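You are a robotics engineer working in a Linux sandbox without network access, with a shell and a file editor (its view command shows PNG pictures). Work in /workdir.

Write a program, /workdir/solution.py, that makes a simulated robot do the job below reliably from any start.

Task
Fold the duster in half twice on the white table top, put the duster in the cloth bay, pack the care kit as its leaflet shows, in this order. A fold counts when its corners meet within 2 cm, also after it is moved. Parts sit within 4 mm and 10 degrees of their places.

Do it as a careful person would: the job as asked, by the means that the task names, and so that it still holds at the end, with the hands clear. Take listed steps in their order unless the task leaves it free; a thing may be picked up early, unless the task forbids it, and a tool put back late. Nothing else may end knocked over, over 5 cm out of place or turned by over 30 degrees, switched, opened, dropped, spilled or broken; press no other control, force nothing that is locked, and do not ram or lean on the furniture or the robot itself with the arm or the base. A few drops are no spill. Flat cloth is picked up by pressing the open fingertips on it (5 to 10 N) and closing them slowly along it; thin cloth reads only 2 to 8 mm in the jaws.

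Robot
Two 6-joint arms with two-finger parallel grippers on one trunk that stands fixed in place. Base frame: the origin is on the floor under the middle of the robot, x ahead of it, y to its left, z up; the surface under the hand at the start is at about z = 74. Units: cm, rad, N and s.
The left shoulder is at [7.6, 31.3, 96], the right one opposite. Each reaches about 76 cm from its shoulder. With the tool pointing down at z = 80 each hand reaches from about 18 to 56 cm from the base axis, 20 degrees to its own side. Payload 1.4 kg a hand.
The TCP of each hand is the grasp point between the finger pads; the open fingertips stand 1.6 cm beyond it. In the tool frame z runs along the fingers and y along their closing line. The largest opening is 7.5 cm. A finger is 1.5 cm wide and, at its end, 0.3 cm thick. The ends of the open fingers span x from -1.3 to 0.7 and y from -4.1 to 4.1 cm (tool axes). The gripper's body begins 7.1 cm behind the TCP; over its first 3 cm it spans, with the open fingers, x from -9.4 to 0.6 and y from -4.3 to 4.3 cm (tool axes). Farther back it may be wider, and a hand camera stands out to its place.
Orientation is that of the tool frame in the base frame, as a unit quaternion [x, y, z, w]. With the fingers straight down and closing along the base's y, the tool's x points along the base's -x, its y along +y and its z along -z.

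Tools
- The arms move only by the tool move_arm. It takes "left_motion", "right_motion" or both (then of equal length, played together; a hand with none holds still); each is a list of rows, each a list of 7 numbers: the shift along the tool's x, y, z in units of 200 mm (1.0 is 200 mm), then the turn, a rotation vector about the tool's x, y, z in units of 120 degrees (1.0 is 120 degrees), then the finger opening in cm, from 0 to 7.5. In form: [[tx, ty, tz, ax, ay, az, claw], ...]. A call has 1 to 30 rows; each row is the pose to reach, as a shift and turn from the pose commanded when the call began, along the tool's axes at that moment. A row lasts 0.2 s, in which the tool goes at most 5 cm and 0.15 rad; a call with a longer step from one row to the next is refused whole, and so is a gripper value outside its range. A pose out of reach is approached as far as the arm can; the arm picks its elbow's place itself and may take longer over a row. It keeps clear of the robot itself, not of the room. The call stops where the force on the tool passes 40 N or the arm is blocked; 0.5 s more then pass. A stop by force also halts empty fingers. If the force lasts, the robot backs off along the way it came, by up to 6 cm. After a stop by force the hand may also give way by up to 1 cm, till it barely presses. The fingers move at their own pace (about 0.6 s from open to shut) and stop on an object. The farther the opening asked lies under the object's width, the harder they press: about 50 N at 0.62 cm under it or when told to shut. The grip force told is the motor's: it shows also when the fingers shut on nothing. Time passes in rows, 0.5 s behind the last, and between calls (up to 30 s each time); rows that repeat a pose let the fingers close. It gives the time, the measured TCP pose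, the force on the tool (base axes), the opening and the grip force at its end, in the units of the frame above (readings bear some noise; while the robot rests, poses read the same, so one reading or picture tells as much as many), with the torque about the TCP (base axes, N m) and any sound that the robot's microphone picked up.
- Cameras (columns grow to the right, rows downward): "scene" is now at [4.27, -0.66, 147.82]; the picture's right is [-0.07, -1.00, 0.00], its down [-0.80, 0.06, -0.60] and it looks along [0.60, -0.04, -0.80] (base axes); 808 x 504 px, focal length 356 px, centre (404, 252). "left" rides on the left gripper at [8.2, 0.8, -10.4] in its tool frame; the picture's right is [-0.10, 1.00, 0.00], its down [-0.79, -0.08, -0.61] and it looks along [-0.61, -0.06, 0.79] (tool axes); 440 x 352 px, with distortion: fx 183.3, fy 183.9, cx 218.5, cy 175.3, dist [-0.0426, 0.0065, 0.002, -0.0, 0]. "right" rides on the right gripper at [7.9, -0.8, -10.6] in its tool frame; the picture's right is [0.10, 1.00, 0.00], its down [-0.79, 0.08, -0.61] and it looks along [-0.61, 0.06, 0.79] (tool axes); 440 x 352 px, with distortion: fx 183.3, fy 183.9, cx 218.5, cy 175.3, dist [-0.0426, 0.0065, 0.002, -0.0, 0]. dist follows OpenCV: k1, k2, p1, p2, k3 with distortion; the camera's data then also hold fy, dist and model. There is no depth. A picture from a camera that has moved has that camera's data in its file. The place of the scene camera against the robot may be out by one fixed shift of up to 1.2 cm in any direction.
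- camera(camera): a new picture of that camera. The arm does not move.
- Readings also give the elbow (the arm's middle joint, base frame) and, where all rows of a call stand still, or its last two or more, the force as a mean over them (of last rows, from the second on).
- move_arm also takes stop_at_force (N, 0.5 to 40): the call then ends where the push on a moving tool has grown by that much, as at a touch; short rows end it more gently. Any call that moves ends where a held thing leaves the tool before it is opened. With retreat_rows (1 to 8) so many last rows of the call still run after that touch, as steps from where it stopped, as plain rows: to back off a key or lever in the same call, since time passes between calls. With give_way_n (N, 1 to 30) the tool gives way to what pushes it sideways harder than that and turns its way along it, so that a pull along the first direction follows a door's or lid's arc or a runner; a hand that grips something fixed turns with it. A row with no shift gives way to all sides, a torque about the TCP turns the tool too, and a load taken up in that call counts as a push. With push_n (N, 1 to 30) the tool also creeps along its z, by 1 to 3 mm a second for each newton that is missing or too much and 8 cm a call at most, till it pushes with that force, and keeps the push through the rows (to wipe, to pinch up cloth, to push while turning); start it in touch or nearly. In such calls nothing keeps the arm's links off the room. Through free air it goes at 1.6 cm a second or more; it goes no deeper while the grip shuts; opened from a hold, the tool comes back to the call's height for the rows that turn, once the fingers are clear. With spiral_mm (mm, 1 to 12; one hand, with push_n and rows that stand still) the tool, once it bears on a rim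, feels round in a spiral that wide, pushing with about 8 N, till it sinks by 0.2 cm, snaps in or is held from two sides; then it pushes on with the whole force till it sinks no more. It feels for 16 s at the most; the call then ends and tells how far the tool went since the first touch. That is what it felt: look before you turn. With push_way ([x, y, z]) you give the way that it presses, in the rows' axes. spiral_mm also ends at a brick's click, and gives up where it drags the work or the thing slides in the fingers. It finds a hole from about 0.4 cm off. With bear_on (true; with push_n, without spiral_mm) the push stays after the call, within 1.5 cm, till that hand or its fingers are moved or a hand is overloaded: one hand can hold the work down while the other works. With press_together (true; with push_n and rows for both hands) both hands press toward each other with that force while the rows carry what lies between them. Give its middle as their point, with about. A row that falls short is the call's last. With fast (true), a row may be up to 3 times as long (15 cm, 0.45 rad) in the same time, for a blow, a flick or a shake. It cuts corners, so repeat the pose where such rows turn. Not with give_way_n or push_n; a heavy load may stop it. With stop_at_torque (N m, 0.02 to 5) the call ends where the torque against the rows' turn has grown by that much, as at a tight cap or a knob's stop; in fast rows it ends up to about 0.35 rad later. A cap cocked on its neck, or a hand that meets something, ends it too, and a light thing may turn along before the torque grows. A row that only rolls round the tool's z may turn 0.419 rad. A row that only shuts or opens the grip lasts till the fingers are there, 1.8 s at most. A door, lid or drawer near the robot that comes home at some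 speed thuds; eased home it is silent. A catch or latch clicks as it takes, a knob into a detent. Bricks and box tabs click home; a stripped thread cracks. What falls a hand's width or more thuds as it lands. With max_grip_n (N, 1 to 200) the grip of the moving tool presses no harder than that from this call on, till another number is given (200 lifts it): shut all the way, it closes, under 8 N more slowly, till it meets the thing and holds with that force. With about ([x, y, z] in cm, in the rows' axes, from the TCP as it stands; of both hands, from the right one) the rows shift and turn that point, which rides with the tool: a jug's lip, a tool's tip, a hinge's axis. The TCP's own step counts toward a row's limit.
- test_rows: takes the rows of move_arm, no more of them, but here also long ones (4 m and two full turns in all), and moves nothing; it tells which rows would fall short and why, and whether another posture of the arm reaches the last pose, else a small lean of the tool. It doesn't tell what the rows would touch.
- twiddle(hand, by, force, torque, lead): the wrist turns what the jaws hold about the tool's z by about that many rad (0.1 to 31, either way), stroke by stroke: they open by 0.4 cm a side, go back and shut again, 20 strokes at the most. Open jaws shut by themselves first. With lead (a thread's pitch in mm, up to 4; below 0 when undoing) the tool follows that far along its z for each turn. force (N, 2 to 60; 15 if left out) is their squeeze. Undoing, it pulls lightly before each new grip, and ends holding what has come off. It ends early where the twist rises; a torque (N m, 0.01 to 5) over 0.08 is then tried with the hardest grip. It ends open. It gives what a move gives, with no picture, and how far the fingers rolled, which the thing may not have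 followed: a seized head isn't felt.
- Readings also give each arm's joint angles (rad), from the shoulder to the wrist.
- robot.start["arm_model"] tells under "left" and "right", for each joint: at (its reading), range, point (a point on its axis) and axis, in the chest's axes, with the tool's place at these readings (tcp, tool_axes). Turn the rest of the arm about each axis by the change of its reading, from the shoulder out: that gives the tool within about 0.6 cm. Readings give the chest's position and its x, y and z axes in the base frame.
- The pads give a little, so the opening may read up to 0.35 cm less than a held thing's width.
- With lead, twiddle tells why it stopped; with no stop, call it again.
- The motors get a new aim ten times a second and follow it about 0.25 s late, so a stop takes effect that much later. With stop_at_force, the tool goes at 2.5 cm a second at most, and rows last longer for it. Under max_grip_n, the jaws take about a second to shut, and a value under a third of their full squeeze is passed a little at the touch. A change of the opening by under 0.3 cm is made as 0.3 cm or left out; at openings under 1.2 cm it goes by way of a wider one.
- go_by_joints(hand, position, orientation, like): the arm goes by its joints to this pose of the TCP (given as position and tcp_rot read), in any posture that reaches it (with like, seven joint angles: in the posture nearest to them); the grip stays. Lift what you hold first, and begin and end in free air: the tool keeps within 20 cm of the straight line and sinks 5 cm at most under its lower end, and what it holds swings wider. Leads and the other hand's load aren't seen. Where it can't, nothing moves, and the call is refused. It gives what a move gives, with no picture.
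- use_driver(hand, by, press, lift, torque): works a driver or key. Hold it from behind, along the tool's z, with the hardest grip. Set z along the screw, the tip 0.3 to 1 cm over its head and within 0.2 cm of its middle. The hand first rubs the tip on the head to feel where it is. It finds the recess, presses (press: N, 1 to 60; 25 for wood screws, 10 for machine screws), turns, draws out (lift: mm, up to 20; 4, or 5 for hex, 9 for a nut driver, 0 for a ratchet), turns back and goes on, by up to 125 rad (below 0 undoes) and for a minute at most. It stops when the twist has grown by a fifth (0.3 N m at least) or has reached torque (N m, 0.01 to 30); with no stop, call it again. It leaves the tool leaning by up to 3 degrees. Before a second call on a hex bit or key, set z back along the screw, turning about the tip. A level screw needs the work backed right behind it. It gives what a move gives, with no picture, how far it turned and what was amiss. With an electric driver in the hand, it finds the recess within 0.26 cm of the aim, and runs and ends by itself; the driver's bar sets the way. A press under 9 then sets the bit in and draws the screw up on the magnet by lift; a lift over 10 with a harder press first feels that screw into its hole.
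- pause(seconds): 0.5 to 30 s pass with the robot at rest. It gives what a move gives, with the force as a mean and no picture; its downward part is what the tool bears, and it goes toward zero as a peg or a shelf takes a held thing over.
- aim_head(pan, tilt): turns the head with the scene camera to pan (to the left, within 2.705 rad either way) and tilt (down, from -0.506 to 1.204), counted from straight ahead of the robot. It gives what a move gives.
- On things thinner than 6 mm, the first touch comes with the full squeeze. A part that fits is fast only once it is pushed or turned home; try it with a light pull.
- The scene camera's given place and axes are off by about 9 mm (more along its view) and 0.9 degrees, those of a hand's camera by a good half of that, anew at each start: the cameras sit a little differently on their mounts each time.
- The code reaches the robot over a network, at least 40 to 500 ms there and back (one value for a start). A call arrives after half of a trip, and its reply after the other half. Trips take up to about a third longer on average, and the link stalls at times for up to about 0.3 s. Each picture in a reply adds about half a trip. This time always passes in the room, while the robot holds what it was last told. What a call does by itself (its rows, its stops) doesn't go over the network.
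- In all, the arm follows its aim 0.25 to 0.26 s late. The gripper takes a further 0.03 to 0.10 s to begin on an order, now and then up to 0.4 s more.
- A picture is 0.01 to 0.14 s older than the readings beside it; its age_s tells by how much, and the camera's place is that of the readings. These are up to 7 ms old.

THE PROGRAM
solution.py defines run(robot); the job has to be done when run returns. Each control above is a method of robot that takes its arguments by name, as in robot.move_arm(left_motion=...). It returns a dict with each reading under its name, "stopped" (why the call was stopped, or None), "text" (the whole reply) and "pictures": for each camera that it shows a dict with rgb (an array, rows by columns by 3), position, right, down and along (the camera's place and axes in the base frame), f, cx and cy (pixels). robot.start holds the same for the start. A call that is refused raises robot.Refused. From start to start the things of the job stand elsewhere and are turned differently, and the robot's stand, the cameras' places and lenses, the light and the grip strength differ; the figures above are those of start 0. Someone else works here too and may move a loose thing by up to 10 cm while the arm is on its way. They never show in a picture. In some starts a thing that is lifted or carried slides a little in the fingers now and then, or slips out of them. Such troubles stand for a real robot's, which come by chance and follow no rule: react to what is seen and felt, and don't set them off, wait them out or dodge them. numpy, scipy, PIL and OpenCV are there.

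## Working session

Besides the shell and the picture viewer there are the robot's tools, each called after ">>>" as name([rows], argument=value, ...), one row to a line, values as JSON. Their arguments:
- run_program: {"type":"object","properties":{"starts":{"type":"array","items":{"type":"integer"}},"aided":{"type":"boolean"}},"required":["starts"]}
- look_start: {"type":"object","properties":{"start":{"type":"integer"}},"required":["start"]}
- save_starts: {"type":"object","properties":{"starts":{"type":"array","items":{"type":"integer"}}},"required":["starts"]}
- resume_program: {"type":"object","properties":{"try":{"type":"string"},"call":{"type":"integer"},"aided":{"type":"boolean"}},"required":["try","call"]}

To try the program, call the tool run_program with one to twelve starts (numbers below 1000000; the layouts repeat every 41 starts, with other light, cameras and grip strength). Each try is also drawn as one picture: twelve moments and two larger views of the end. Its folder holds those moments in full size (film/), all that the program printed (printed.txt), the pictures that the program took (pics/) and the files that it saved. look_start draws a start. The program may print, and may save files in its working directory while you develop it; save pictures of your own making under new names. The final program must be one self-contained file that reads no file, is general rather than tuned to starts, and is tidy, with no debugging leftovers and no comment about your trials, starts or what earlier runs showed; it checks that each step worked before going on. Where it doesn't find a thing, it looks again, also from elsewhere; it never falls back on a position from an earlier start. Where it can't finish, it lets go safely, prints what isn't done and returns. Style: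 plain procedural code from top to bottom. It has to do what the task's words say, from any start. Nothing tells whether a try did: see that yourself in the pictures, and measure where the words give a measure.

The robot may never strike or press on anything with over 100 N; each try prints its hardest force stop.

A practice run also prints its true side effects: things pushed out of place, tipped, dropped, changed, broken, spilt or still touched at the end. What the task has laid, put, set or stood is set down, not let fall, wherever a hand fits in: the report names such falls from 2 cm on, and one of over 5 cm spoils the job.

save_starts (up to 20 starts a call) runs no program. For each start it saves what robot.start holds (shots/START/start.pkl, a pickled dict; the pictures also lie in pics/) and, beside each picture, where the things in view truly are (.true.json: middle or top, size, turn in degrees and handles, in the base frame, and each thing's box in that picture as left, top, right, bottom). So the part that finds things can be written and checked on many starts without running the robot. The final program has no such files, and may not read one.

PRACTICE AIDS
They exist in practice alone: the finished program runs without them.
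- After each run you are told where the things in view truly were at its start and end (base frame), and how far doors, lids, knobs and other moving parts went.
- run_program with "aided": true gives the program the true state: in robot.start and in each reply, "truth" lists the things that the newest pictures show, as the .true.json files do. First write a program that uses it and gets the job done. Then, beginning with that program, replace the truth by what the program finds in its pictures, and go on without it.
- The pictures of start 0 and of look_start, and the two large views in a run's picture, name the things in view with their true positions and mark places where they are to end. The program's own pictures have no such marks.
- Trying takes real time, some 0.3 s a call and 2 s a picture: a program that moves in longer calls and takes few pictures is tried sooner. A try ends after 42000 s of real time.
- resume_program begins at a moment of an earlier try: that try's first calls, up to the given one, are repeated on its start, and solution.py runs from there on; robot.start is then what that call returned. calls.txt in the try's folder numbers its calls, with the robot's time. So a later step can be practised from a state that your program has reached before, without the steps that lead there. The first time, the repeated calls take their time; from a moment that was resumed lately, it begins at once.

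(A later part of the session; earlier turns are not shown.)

```bash
cd /workdir; sed -n 400,800p dev/e_cloth.py; cat dev/j7.py dev/l0.py
```

```text
        length = max(length - 6 * (span > 31) - spare, 12.0)
        lift_between(-2, length, span)
        carry_cloth(abreast([(x - 2, height) for x, height in laying(length, 2.0)], span))
    let_go("left", "right")


def spread_more(outline, chance):
    """Takes the duster at two places and lays it out between them; chance varies the choice. Where no two places
    are in reach, one hand draws it across the zone."""
    holds = [(merit + chance * S["dice"].normal(), hold) for merit, hold in hem_holds(outline) + end_holds(outline)]
    for merit, hold in sorted(holds, key=lambda entry: -entry[0]):
        between = hold["left"][0] - hold["right"][0]
        if norm(between) > 12.5 and unit(between)[1] > 0.5:
            pitch = max(FACING_PITCH, 1.05 - 0.045 * norm(between))
            poses = {hand: pinching(hand, *hold[hand], pitch) for hand in SIDE}
            if all(poses.values()) and fit_together(poses):
                top("hold", pts=[hold[hand][0] for hand in SIDE], outline=outline); print("HOLD %.1f" % merit, len(hold["left"][1]))  # DEV
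                for hand in SIDE:
                    take_at(hand, poses[hand])
                return lay_out()
    middle, places = outline.mean(0), []
    for end in sorted(corners_of(outline), key=lambda end: chance * S["dice"].normal() - norm(end["tip"] - middle)):
        places.append((end["tip"], unit(end["inward"] + unit(middle - end["tip"]))))
    for k in S["dice"].permutation(len(outline))[:30]:
        inward = left_of(unit(outline[k] - outline[k - 8]))
        places.append((outline[k - 4] + 2 * inward, inward))
    for edge, inward in places:
        for hand in sorted(SIDE, key=lambda hand: norm(edge - BASE[hand][:2]) + 15 * SIDE[hand] * inward[1]):
            pose = pinching(hand, edge + 2.7 * inward, angle_of(inward) + np.array([0, 0.5, -0.5, math.pi, 1, -1]), 0.1)
            if pose is not None:
                top("trail", pts=[placed(TIP, pose)[:2]], outline=outline)  # DEV
                take_at(hand, pose)
                carry_cloth({hand: trailing_way(hand)}, 3.5)
                return let_go(hand)
    raise Failed("the duster lies out of reach")


# ---------------------------------------------------------------- folding

def near_edge(outline):
    """The square corners, by hand, at both ends of a whole edge that faces the robot; or None."""
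    for hem in hems_of(outline):
        if all(hem["ends"]) and max(corner["flaw"] for corner in hem["ends"]) < 1.1:
            between = hem["ends"][0]["tip"] - hem["ends"][1]["tip"]
            if CLOTH - 3.5 < norm(between) < CLOTH + 1.5 and unit(between)[1] > 0.65:
                return dict(zip(SIDE, hem["ends"]))
    return None


def scooping(hand, corner, pitch):
    """The pose for scooping up the edge that faces the robot next to this corner, and the way into the cloth."""
    along, inward = (heading(angle_of(corner["inward"]) + turn * SIDE[hand]) for turn in (-math.pi / 4, math.pi / 4))
    spot = corner["tip"] + along * FROM_CORNER + inward * (DEPTH - OUTSIDE) / 2
    return pinching(hand, spot, [angle_of(along)], pitch), inward


def scoop_edge(corners, pitch, z=CLOTH_Z, force=6):
    """Both hands scoop up the edge between these corners; their cameras aim them."""
    for hand, corner in corners.items():
        hover(hand, scooping(hand, corner, pitch)[0], DEPTH + OUTSIDE)
    hands = list(SIDE)
    for _ in range(3):
        seen = {hand: corner_in(look(hand), corners[hand], 2.5, z) for hand in hands}
        plans = {hand: corner and scooping(hand, corner, pitch) for hand, corner in seen.items()}
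        if not all(plan and plan[0] for plan in plans.values()):
            break
        pinch({hand: pose for hand, (pose, _) in plans.items()}, DEPTH + OUTSIDE,
              {hand: inward for hand, (_, inward) in plans.items()}, force)
        hands = [hand for hand in SIDE if not has_cloth(hand)]
        if not hands:
            return
        play(rows_through([{hand: (*raised(plans[hand][0], 5.0), DEPTH + OUTSIDE) for hand in hands}] * 3))
    raise LostHold


def side_hems(outline, corners):
    """By hand the direction of the side edge that begins at its corner, if both are straight to beyond the middle."""
    sides = {}
    for hand, side in SIDE.items():
        leg = outline[(corners[hand]["index"] - int(side) * np.arange(4, 72)) % len(outline)]
        sides[hand] = unit(leg[-20:].mean(0) - leg[:20].mean(0))
        if np.abs((leg - leg.mean(0)) @ left_of(sides[hand])).max() > 0.6:
            return None
    across = corners["left"]["tip"] - corners["right"]["tip"]
    square = all(abs(along @ unit(across)) < 0.09 for along in sides.values())
    return sides if square and norm(across) > CLOTH - 1.3 else None


def middle_pinch(hand, tip, along, far_hand):
    """The pose for pinching up the middle line at the side edge that runs along from this corner's tip."""
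    inward = -SIDE[hand] * left_of(along)
    spot = tip + along * CLOTH / 2 + inward * FROM_EDGE
    return pinching(hand, spot, [angle_of(-inward if hand == far_hand else inward)], 0.2 if hand == far_hand else 0.0)


def slip_off(way):
    """Lets go of what was laid down going this way: the upper fingers open, then the lower ones slide out."""
    start, frames = dict(S["aim"]), []
    steps = [(opening, 0, 0) for opening in (0.7, 1.4, 2.0, 2.0)] + [(2.0, ahead, 0) for ahead in np.arange(0.7, 5.0, 0.7)]
    for opening, ahead, up in steps + [(2.0, 5.3, 1.0), (2.0, 5.3, 3.5)]:
        frames.append({})
        for hand, (p, R) in start.items():
            tip = placed(TIP, (p, R)) + R[:, 1] * np.sign(R[:2, 1] @ -way) * opening / 2 + at(way * ahead, up)
            frames[-1][hand] = (*holding(hand, tip[:2], tip[2] - TABLE_Z, R), opening)
    play(rows_through(frames))


def double_over(poses, crease, way, drag, tilt=0.6):
    """Lifts the duster that the hands hold at these poses along its middle line, draws it taut and turns it in the
    air. Then lays it down going this way, dragging it by drag, till the middle line lies at crease."""
    ends = [placed(TIP, poses[hand])[:2] for hand in SIDE]
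    middle, across, span = (ends[0] + ends[1]) / 2, ends[0] - ends[1], norm(ends[0] - ends[1])
    turn = min((wrap(angle_of(side * left_of(way)) - angle_of(across)) for side in (1, -1)), key=abs)
    length = CLOTH / 2 - 2
    hang = crease - way * (length + drag)

    def ways(stations):
        return {hand: [holding(hand, spot + side * span / 2 * heading(angle_of(across) + share * turn), height,
                               rot(at(left_of(way) * lean, 0)) @ rot([0, 0, share * turn]) @ poses[hand][1])
                       for spot, height, share, lean in stations] for hand, side in SIDE.items()}

    carry_cloth(ways([(middle, 5, 0, 0), (middle, length + 3, 0, 0)]), 2.0)
    for _ in range(6):
        print("   span %.2f %.2f" % (span, norm(tip_of("left") - tip_of("right"))), [S["last"][h + "_ft_force"] for h in SIDE])  # DEV
        if span - norm(tip_of("left") - tip_of("right")) > 0.7:
            break
        span += 0.7
        carry_cloth(ways([(middle, length + 3, 0, 0)]))
    for hand in SIDE: watch(hand, "hang")  # DEV
    carry_cloth(ways([(middle + share * (hang - middle), length + 3, share, 0) for share in np.linspace(0.1, 1, 10)]
                     + [(hang, length + 2.5, 1, 0)] * 4), 2.0)
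    stations = ((1.5, length - 0.5, 0), (0.6 * drag, length - 2, 0), (length + drag - 3.5, 2.2, tilt), (length + drag, 1.2, tilt))
    carry_cloth(ways([(hang + way * gone, height, 1, lean) for gone, height, lean in stations]), 1.5)
    for hand in SIDE: watch(hand, "down")  # DEV
    slip_off(way)
    for hand in SIDE: watch(hand, "free")  # DEV


def first_fold(corners, sides):
    """Folds the flat duster into a strip that points ahead, with the crease on the right. Tells whether the hands
    could reach it."""
    for far_hand in sorted(SIDE, key=lambda hand: -SIDE[hand] * (corners["left"]["tip"] + corners["right"]["tip"])[1]):
        poses = {hand: middle_pinch(hand, corners[hand]["tip"], sides[hand], far_hand) for hand in SIDE}
        if all(poses.values()) and fit_together(poses):
            break
    else:
        return False
    for hand in SIDE:
        hover(hand, poses[hand], GATHER)
    hands = list(SIDE)
    for _ in range(2):
        seen = {hand: corner_in(look(hand), corners[hand], 1.5) for hand in hands}
        aims = {hand: corner and middle_pinch(hand, corner["tip"], sides[hand], far_hand) for hand, corner in seen.items()}
        if not all(aims.values()):
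            raise LostHold
        pinch(aims, GATHER)
        poses.update(aims)
        hands = [hand for hand in SIDE if not has_cloth(hand)]
        if not hands:
            break
        play(rows_through([{hand: (*raised(poses[hand], 5.0), GATHER) for hand in hands}] * 3))
    else:
        raise LostHold
    crease = [S["zone"][0] + CLOTH / 2 + 3 * (far_hand == "left"),
              max(-2, S["table"][1] + 1) if far_hand == "left" else max(-11, S["table"][1] - 9)]
    double_over(poses, np.array(crease), heading(0.44 * SIDE[far_hand] - math.pi / 2), 4)
    return True


def facing(end, ahead, span, stations):
    """The ways of both hands, facing each other across a strip that runs ahead to end, through stations: how far
    short of that end, how high, and how much the fingers trail."""
    along = left_of(ahead)
    return {hand: [holding(hand, end + side * span / 2 * along - short * ahead, height,
                           rot(at(along * trail, 0)) @ tool(angle_of(-side * along), CLOSE_PITCH), ahead)
                   for short, height, trail in stations] for hand, side in SIDE.items()}


def end_corners(end, outward, width):
    """By hand, the corners of a strip's end as they should be."""
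    along = left_of(outward) * np.sign(outward[0])
    return {hand: {"tip": end + side * width / 2 * along, "inward": unit(-outward - side * along)} for hand, side in SIDE.items()}


def smooth(end, ahead, span):
    """Strokes along just over the folded duster towards its open end; that drives a wave out of the top layer."""
    travel(facing(end, ahead, span, [(4, 5, TRAIL), (10.5, 4.5, TRAIL)]))
    set_grip(SIDE, [0.0] * 2)
    for hand in SIDE: watch(hand, "before")  # DEV
    sag = {hand: 0.0 for hand in SIDE}
    for short, height in ((10.5, 1.6), (9.5, 1.0), (7, STROKE), (4, STROKE), (1, STROKE), (-1.5, STROKE), (-2.5, 5)):
        ways = facing(end, ahead, span, [(short, 0, TRAIL)])
        for hand, (pose,) in ways.items():
            sag[hand] = max(sag[hand] - 0.1, (S["aim"][hand][0] - S["pose"][hand][0])[2])
            lowest = min(placed(finger_points(0, side), pose)[:, 2].min() for side in (1, -1))
            ways[hand] = [raised(pose, TABLE_Z + height + sag[hand] - lowest)]
        travel(ways, 1.0)
        print("   stroke", short, [min(placed(finger_points(0, s), S["pose"][h])[:, 2].min() for s in (1, -1)).round(2) for h in SIDE])  # DEV
    for hand in SIDE: watch(hand, "after")  # DEV


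def second_fold(outline):
    """Folds the strip into a square: scoops up its near end, draws the strip into reach, and lays that end on the far
    one by the hands' cameras."""
    middle, along, width, length = rectangle_of(outline)
    scoop_edge(end_corners(middle + left_of(along) * length / 2, left_of(along), width), CLOSE_PITCH, CLOTH_Z + 0.2)
    for hand in SIDE: watch(hand, "got")  # DEV
    span, ahead, here = width - 2 * FROM_CORNER - 0.2, heading(0), (tip_of("left") + tip_of("right"))[:2] / 2
    end = np.array([max(43.0, S["table"][0] - 18), S["zone"][1]])
    carry_cloth(facing(here, -left_of(along), span, [(0, 4, 0), (-3, 13, 0)]), 2.0)
    carry_cloth(facing(end, ahead, span, [(7, 21, 0), (11, 20, 0), (15, 17.3, 0), (18.3, 14.5, 0), (16, 11, 0),
                                          (13, 9.2, 0), (9.5, 6.3, 0.3 * TRAIL)]), 1.5)
    far = {hand: corner_in(look(hand), corner, 4.0, CLOTH_Z + 0.2) for hand, corner in end_corners(end, ahead, width).items()}
    print("far", far, layers(ahead))  # DEV
    if not all(far.values()):
        raise LostHold
    ahead = -left_of(unit(far["left"]["tip"] - far["right"]["tip"]))
    end = far["left"]["tip"] - left_of(ahead) * (width / 2 + 0.4)
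    carry_cloth(facing(end, ahead, span, [(HELD + 3.5, 3.6, TRAIL), (HELD + 0.8, 1.8, TRAIL)] + [(HELD, 1.3, TRAIL)] * 2), 1.2)
    for hand in SIDE: watch(hand, "down"); print(S["pose"][hand][1][:, 2], "tip-far", ((tip_of(hand)[:2] - far[hand]["tip"]) @ np.array([ahead, left_of(ahead)]).T))  # DEV
    slip_off(ahead)
    watch("left", "released"); print("RELEASED", layers(ahead))  # DEV
    smooth(end, ahead, span + 0.8)
    print("SMOOTHED", layers(ahead))  # DEV
    S["open corner"] = angle_of(ahead) + math.pi / 4


# ---------------------------------------------------------------- putting the duster in the bay

def diagonal_of(outline):
    """The middle of the folded duster, and the way from there to its open corner."""
    middle, along, width, length = rectangle_of(outline)
    S["open corner"] += wrap(angle_of(along) + math.pi / 4 - S["open corner"], math.pi / 2)
    out = heading(S["open corner"])
    return middle, out * (width + length) / math.sqrt(8)


def stow(outline):
    """Scoops up the corner where both creases meet, which holds all layers alike, and tows the duster into the bay."""
    middle, diagonal = diagonal_of(outline)
    corner, depth = {"tip": middle - diagonal, "inward": unit(diagonal)}, 5.0

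    def scooping_pose(corner):
        return pinching("right", corner["tip"] + corner["inward"] * (depth - OUTSIDE) / 2,
                        angle_of(diagonal) - math.pi / 2 + np.array([0, 0.2, -0.2, 0.4]), 0.1)

    hover("right", scooping_pose(corner), depth + OUTSIDE)
    corner = corner_in(look("right"), corner, 2.0, CLOTH_Z + 0.35)
    pose = corner and scooping_pose(corner)
    if pose is None:
        raise LostHold
    pinch({"right": pose}, depth + OUTSIDE, {"right": unit(diagonal)}, 8)
    watch("right", "got"); print("GOT", layers(heading(S["open corner"] - math.pi / 4)))  # DEV
    here, bay = tip_of("right")[:2], placed(np.array([BAY_X, 0, 0]), S["caddy"])[:2]
    way = heading(angle_of(S["caddy"][1][:, 0]) - 0.87)
    swing = wrap(angle_of(way) - angle_of(-diagonal))
    approach = np.maximum(bay - 25 * way, [28, -math.inf])
    stations = [(here - 2 * unit(diagonal), 3, 0), (0.6 * here + 0.4 * approach, 3, 0.6), (approach, 3.5, 1)]
    stations += [(bay + way * gone, height, 1) for gone, height in ((-19, 6), (-14, 7), (-9, 6.5), (-1.5, 5.2))]
    carry_cloth({"right": [holding("right", spot, height, rot([0, 0, swing * share]) @ pose[1])
                           for spot, height, share in stations]}, 1.5)
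    watch("right", "wall"); print("WALL", layers(heading(angle_of(-way) - math.pi / 4)))  # DEV
    carry_cloth({"right": [holding("right", bay + way * gone, height, rot([0, 0, swing]) @ pose[1])
                           for gone, height in ((2, 3.2), (5.5, 1.6))]}, 1.2)
    p, R = S["aim"]["right"]
    leading = R[:, 1] * np.sign(R[:2, 1] @ way)
    play([{"right": (p + leading * opening / 2, R, opening)} for opening in (0.6, 1.2, 1.8, 2.4, 3.0, 3.0)])
    travel({"right": [(S["aim"]["right"][0] - R[:, 2] * 5, R), raised(S["aim"]["right"], 8.0)]}, 2.0)
    S["open corner"] = angle_of(-way)


def corner_view(hand, outline):
    """A close picture of the folded duster's open corner, from outside and above."""
    middle, diagonal = diagonal_of(outline)
    spot = middle + diagonal - 2.5 * unit(diagonal)
    S["grip"][hand] = OPEN
    yaw = bearing(hand, spot) + np.clip(wrap(angle_of(-diagonal) - bearing(hand, spot)), -1.85, 1.85)
    go_over(hand, holding(hand, spot, 3.0 + 4 * level_at(spot), tool(yaw, 0.0)))
    return look(hand)


def is_strip(outline):
    _, along, width, length = rectangle_of(outline)
    print("is_strip", width, length, area_of(outline) / (width * length))  # DEV
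    return 13.9 < width < 15.7 and 28 < length < 30.6 and area_of(outline) > 0.9 * width * length and along[1] > 0.75


def is_square(outline):
    _, _, width, length = rectangle_of(outline)
    print("is_square", width, length, area_of(outline) / (width * length))  # DEV
    return 13.5 < min(width, length) and max(width, length) < 16.3 and area_of(outline) > 0.88 * width * length


def is_in_bay(outline):
    return np.abs(in_caddy_frame(outline) - [BAY_X, 0]).max() < BAY_HALF + 0.6


# ---------------------------------------------------------------- the cloth's place

def choose_zone():
    """The middle of the near end of the patch of table on which the duster is spread."""
    x, y = S["table"]
    S["zone"] = np.array([max(25.0, x - 31), max(y + 1.5, -7.0)])


def in_zone(spots, extra=0.0):
    x, y = (spots - S["zone"]).T
    return (x < 40 + extra) & (y < 25 + extra)


def note_duster(outline):
    (x, y), sizes, angle = cv2.minAreaRect(np.float32(outline))
    S["duster"] = ((np.array([x, y, TABLE_Z]), rot([0, 0, math.radians(angle)])), np.append(sizes, 4.4) / 2, False)


def clear_zone():
    """Stands the parts that are in the duster's way farther to the left."""
    for _ in range(16):
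        check_parts()
        extra = {name: 5.0 if name == "bottle" else PARTS[name]["size"][0] / 2 - 1 for name in S["parts"]}
        names = [name for name, pose in S["parts"].items() if in_zone(pose[0][:2], extra[name])]
        names.sort(key=lambda name: (name != "bottle", norm(S["parts"][name][0][:2] - BASE["left"][:2])))
        if not any(shift_part("left", name, S["zone"] + [8, 40], lambda spots: ~in_zone(spots, extra[name] + 1.5))
                   for name in names):
            print("zone left with", names)  # DEV
            break
        park("left")

def cycles(folds, limit, most=9):
    t0, steps, done = S['last']['time'], 0, 0
    while S['last']['time'] < t0 + limit and done < most:
        try:
            withdraw()
            outline = see_cloth('loop')
            note_duster(outline)
            if folds == 3:
                print('INBAY', is_in_bay(outline), is_square(outline))
                sample_view(corner_view('right', outline), 'bay', heading(S['open corner'] - math.pi / 4))
                folds, done = 0, done + 1
            elif folds == 2 and is_square(outline):
                mark('packet%d' % _N[0])
                sample_view(corner_view('left', outline), 'packet', heading(S['open corner'] - math.pi / 4)); park('left')
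                stow(outline); folds = 3
            elif folds == 1 and is_strip(outline):
                set_layers(outline); print('STRIP', layers(-left_of(rectangle_of(outline)[1]))); mark('strip%d' % _N[0])
                second_fold(outline); folds = 2
            else:
                if folds: print('REJECTED', folds, dists())
                folds = 0
                edge = area_of(outline) > 560 and near_edge(outline)
                sides = edge and side_hems(outline, edge)
                print('EDGE' if edge else 'no edge', steps, sides)
                if sides and first_fold(edge, sides):
                    folds, steps = 1, 0
                else:
                    steps += 1
                    spread_more(outline, 0.5 * (steps - 1))
        except LostHold:
            import traceback
            print('LOST', gap('left'), gap('right'), [f.name for f in traceback.extract_tb(__import__('sys').exc_info()[2])][1:]); lay_aside(); steps += 1

def run(robot):
    begin(robot)
    survey_things(calibrate())
    choose_zone(); park('left', 'right'); print('zone', S['zone'], S['table'])
    S['dice'] = np.random.default_rng(0)
    try:
        note_duster(see_cloth('start'))
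        bring_pockets_in_reach(); park('left', 'right')
        clear_zone()
        cycles(0, 620, 2)
    except Failed as e:
        print('FAILED', e)
```

```bash
cd /workdir; cat dev/dbg2.py dev/dbg3.py dev/l1.py; cat dev/lg.sh dev/sel.py
```

```text
import pickle, builtins
_LOGF=open('log.txt','w')
def print(*a):
    builtins.print('%6.1f'%S.get('last',{}).get('time',0),*a,file=_LOGF); _LOGF.flush()
np.set_printoptions(suppress=True,precision=2,linewidth=200)
d=math.radians
_N=[0]
TN={'pot':'touch up pot','tin':'green beeswax tin','bottle':'worktop oil bottle','cork':'cork block',**{c:c+' filler stick' for c in ("black", "brown", "yellow", "white")}}
def tr():
    t=S.get('truth',{}).get('duster')
    return t and (t['own_corners'],t['lies_open'],t['top_z'])
def keep(cam,tag,pts=(),shapes=(),k=1):
    _N[0]+=1
    im=cv2.resize(cam['rgb'][:,:,::-1],None,fx=k,fy=k,interpolation=cv2.INTER_CUBIC).copy()
    for p in pts:
        u=(project(cam,p)+.5)*k-.5; cv2.drawMarker(im,(int(round(u[0])),int(round(u[1]))),(255,0,0),cv2.MARKER_CROSS,9,1)
    for sh,pose in shapes:
        _,px,_,ok=edges_seen(sh,cam,pose[0][None],pose[1])
        for u in (px[ok]+.5)*k-.5: cv2.circle(im,(int(round(u[0])),int(round(u[1]))),0,(255,255,0),-1)
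    cv2.imwrite(f's{_N[0]:03d}_{tag}.png',im if cam['name']=='scene' else im[::-1,::-1])
def snap(name='scene',tag=''):
    c=picture(name); keep(c,name+tag); print('snap',_N[0],name,tag,tr()); return c
def st(h,tag=''):
    l=S['last']; print(tag,h,'p',S['pose'][h][0],'aim',S['aim'][h][0],'F',l[h+'_ft_force'],'T',l[h+'_wrist_torque'],'gap',l[h+'_finger_gap'],l[h+'_gripper_force'],l['stopped'])
def top(tag='',cam=None,pts=(),k=7,c=None):
    cam=cam or picture('scene'); _N[0]+=1
    c=c if c is not None else S['zone']['middle']
    x1,y1=c[0]+25,c[1]+25
    X,Y=np.meshgrid(x1-np.arange(50*k)/k,y1-np.arange(50*k)/k,indexing='ij')
    im=sample(cam['rgb'],project(cam,np.stack([X,Y,0*X+74.2],-1)))[:,:,::-1].copy()
    t=S['truth'].get('duster')
    if t:
        for i,q in enumerate(t['own_corners']): cv2.putText(im,str(i),(int((y1-q[1])*k)-4,int((x1-q[0])*k)+4),0,0.5,(255,0,0),1)
    for q in pts: cv2.drawMarker(im,(int((y1-q[1])*k),int((x1-q[0])*k)),(0,160,0),cv2.MARKER_CROSS,9,1)
    cv2.imwrite(f's{_N[0]:03d}_{tag}.png',im)
    print('top',_N[0],tag,tr())
    return cam
def dist():
    if not tr(): return
    C=np.array(tr()[0]); print('   dist',[round(norm(C[i]-C[j]),1) for i,j in((0,1),(1,2),(2,3),(3,0),(0,2),(1,3))])
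def dump(tag):
    pickle.dump({k:v for k,v in S.items() if k not in('robot','last')},open(f'state_{tag}.pkl','wb'))

def top(tag='',cam=None,outline=None,k=6,c=None,pts=()):
    cam=cam or picture('scene'); _N[0]+=1
    c=c if c is not None else S['zone']+[14,0]
    x1,y1=c[0]+24,c[1]+25
    X,Y=np.meshgrid(x1-np.arange(48*k)/k,y1-np.arange(50*k)/k,indexing='ij')
    im=sample(cam['rgb'],project(cam,np.stack([X,Y,0*X+74.2],-1)))[:,:,::-1].copy()
    px=lambda q:(int((y1-q[1])*k),int((x1-q[0])*k))
    t=S['truth'].get('duster'); off=gauge()
    if t:
        for i,q in enumerate(t['own_corners']):
            u=px(np.array(q[:2])+off); cv2.putText(im,str(i),(u[0]-4,u[1]+4),0,0.45,(255,0,0),1)
    if outline is not None:
        for q in corners_of(outline):
            if q['flaw']<1.5: cv2.line(im,px(q['tip']-q['inward']*2.5),px(q['tip']-q['inward']*1),(0,160,0) if q['flaw']<1 else (0,0,255),2)
    for q in pts: cv2.drawMarker(im,px(q),(0,160,0),cv2.MARKER_CROSS,9,1)
    cv2.imwrite(f's{_N[0]:03d}_T{tag}.png',im)
    print('top',_N[0],tag,tr(),'area',outline is not None and round(area_of(outline)), dists())
    return cam
def gauge():
    t=S['truth'].get('care kit caddy')
    if t and 'gauge' not in S: S['gauge']=S['caddy'][0][:2]-t['centre'][:2]
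    return S.get('gauge',np.zeros(2))
def dists():
    if not tr(): return
    C=np.array(tr()[0]); return [round(norm(C[i]-C[j]),1) for i,j in((0,1),(1,2),(2,3),(3,0),(0,2),(1,3))]
def near_corner(p):
    if not tr(): return
    E=np.array(tr()[0])[:,:2]+gauge()-p; i=int(np.linalg.norm(E,axis=1).argmin()); return i,E[i].round(1)
def resume(robot,run,tag):
    begin(robot); keepers={k:S[k] for k in('robot','last')}
    S.update(pickle.load(open(f'/workdir/runs/{run}/state_{tag}.pkl','rb'))); S.update(keepers); note(robot.start)
def mark(tag):
    note(S['robot'].pause(seconds=0.5)); dump(tag); print('MARK',tag)
def watch(hand, tag):
    keep(look(hand), hand + '_' + tag.replace(' ', '')); print(tag, tr(), dists(), gap(hand), 'tip', tip_of(hand))
def pairs(ahead):
    if not tr(): return
    C=np.array(tr()[0]); A=np.array([[*ahead,0],[*left_of(ahead),0],[0,0,1]]); m=C.mean(0); m[2]=74
    return 'in frame', ((C-m)@A.T).round(1).tolist()
def variant():
    import os
    for k in range(1000):
        try: os.mkdir(f'/tmp/variant/{k}'); return k
        except FileExistsError: pass
def set_layers(outline):
    if not tr(): return
    C=np.array(tr()[0]); o=np.argsort(C[:,0]); far,near=list(o[2:]),list(o[:2])
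    mate={f:next((n for n in near if (n-f)%2),near[0]) for f in far}
    far.sort(key=lambda f:C[f,2]+C[mate[f],2])
    S['layers']=[far[0],far[1],mate[far[1]],mate[far[0]]]
def layers(ahead):
    if not tr() or 'layers' not in S: return
    S['truth']={t['name']:t for t in S['last'].get('truth',[])} if S['last'].get('truth') and 0 else S['truth']
    C=np.array(tr()[0])[S['layers']]; A=np.array([[*ahead,0],[*left_of(ahead),0],[0,0,1]])
    return ' '.join('(%.1f %.1f %.1f)'%tuple(v) for v in ((C-at(C[0],74))@A.T)[1:])+' max %.1f'%max(dists())
def sample_view(view,tag,ahead):
    _N[0]+=1
    pickle.dump(dict(view={k:view[k] for k in('pose','f','c','dist','rgb','name','gap','tool')},truth=tr(),gauge=gauge(),
        S={k:v for k,v in S.items() if k in('fix','own gripper','caddy','table','parts','layers','open corner','zone','far')}),open(f'v{_N[0]:03d}_{tag}.pkl','wb'))
    keep(view,tag); print(tag.upper(),layers(ahead))

def measure(tag):
    outline = see_cloth(tag)
    C = np.array(tr()[0]); C[:, :2] += gauge()
    out = []
    for hand, side in SIDE.items():
        tip = tip_of(hand)
        k = np.argmin(outline[:, 0] - 0.8 * side * outline[:, 1])
        j = np.argmin(C[:, 0] - 0.8 * side * C[:, 1])
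        out.append('L %.1f tuck (%.1f %.1f %.1f)' % (tip[0] - outline[k, 0], C[j, 0] - outline[k, 0], side * (outline[k, 1] - C[j, 1]), C[j, 2] - 74))
    mid = outline[np.abs(outline[:, 1] - S['zone'][1]) < 3][:, 0].min()
    print('LAY', tag, out, 'mid %.1f' % ((tip_of('left') + tip_of('right'))[0] / 2 - mid), 'tipz %.1f' % (tip_of('left')[2] - 74))


def run(robot):
    resume(robot, '050_start11', 'edge22')
    print(S['zone'], S['table'])
    outline = see_cloth('loop')
    scoop_edge(near_edge(outline), FACING_PITCH)
    print('gaps', gap('left'), gap('right'))
    span, L, x0 = CLOTH - 2 * FROM_CORNER, 25.5, -1
    lift_between(x0, L, span)
    watch('left', 'hang'); watch('right', 'hang')
    L = (tip_of('left') + tip_of('right'))[2] / 2 - np.sort(np.array(tr()[0])[:, 2])[:2].mean()
    sag = np.mean([S['aim'][h][0][2] - S['pose'][h][0][2] for h in SIDE])
    print('L', L, 'sag', sag)
    L += sag
    for slope, step in [(0.9, 3), (0.2, 3), (0.2, 1.2), (0.4, 3), (2, 3), (0.2, 4.5), (0.9, 1.2), (1.3, 3), (0.4, 1.2), (0.9, 4.5), (0.2, 3), (0.9, 3)]:
        carry_cloth(abreast([(x0, L + 2.5), (x0, L + 1), (x0, L + 1), (x0, L + 1), (x0, L + 1)], span))
        watch('left', 'hang')
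        carry_cloth(abreast([(x0 + 2 / slope, L - 1), (x0 + 31, 2.5)], span), step)
        measure('%.2f_%.1f' % (slope, step))
        carry_cloth(abreast([(x0 + 20, 16), (x0 + 4, L + 3)], span))
#!/bin/bash
# lg.sh run_glob [keep regex] [width]: compact log
cd /workdir; for d in runs/$1; do echo "== $d"; grep -E "${2:-.}" $d/log.txt | sed 's/array//g; s/np.float64//g; s/, /,/g; s/  */ /g' | cut -c1-${3:-170}; done
"""sel.py regex size run_dir...: montage of the debug pictures whose names match; one row per run."""
import sys,glob,cv2,numpy as np,os,re
rx,H=re.compile(sys.argv[1]),int(sys.argv[2]); rows=[]
for a in sys.argv[3:]:
    d,*r=a.split(':'); lo,hi=map(int,r) if r else (0,999)
    for dd in sorted(glob.glob('/workdir/runs/'+d)):
        cur=[]
        for f in sorted(glob.glob(dd+'/s[0-9]*.png')):
            b=os.path.basename(f)
            if not (lo<=int(b[1:4])<=hi and rx.search(b)): continue
            im=cv2.imread(f)
            if im.shape[:2]==(352,440) and not os.environ.get('FULL'): im=im[70:330,80:360]
            im=cv2.resize(im,(im.shape[1]*H//im.shape[0],H),interpolation=cv2.INTER_AREA)
            cv2.putText(im,('' if cur else dd.split('start')[-1]+': ')+b[1:-4].lstrip('0'),(2,12),0,0.42,(0,0,255),1)
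            if cur and sum(c.shape[1] for c in cur)+im.shape[1]>int(os.environ.get('W',2000)): rows.append(np.hstack(cur)); cur=[]
            cur.append(im)
        if cur: rows.append(np.hstack(cur))
W=max(r.shape[1] for r in rows)
cv2.imwrite('/tmp/m.png',np.vstack([np.pad(r,((0,0),(0,W-r.shape[1]),(0,0))) for r in rows]))
```

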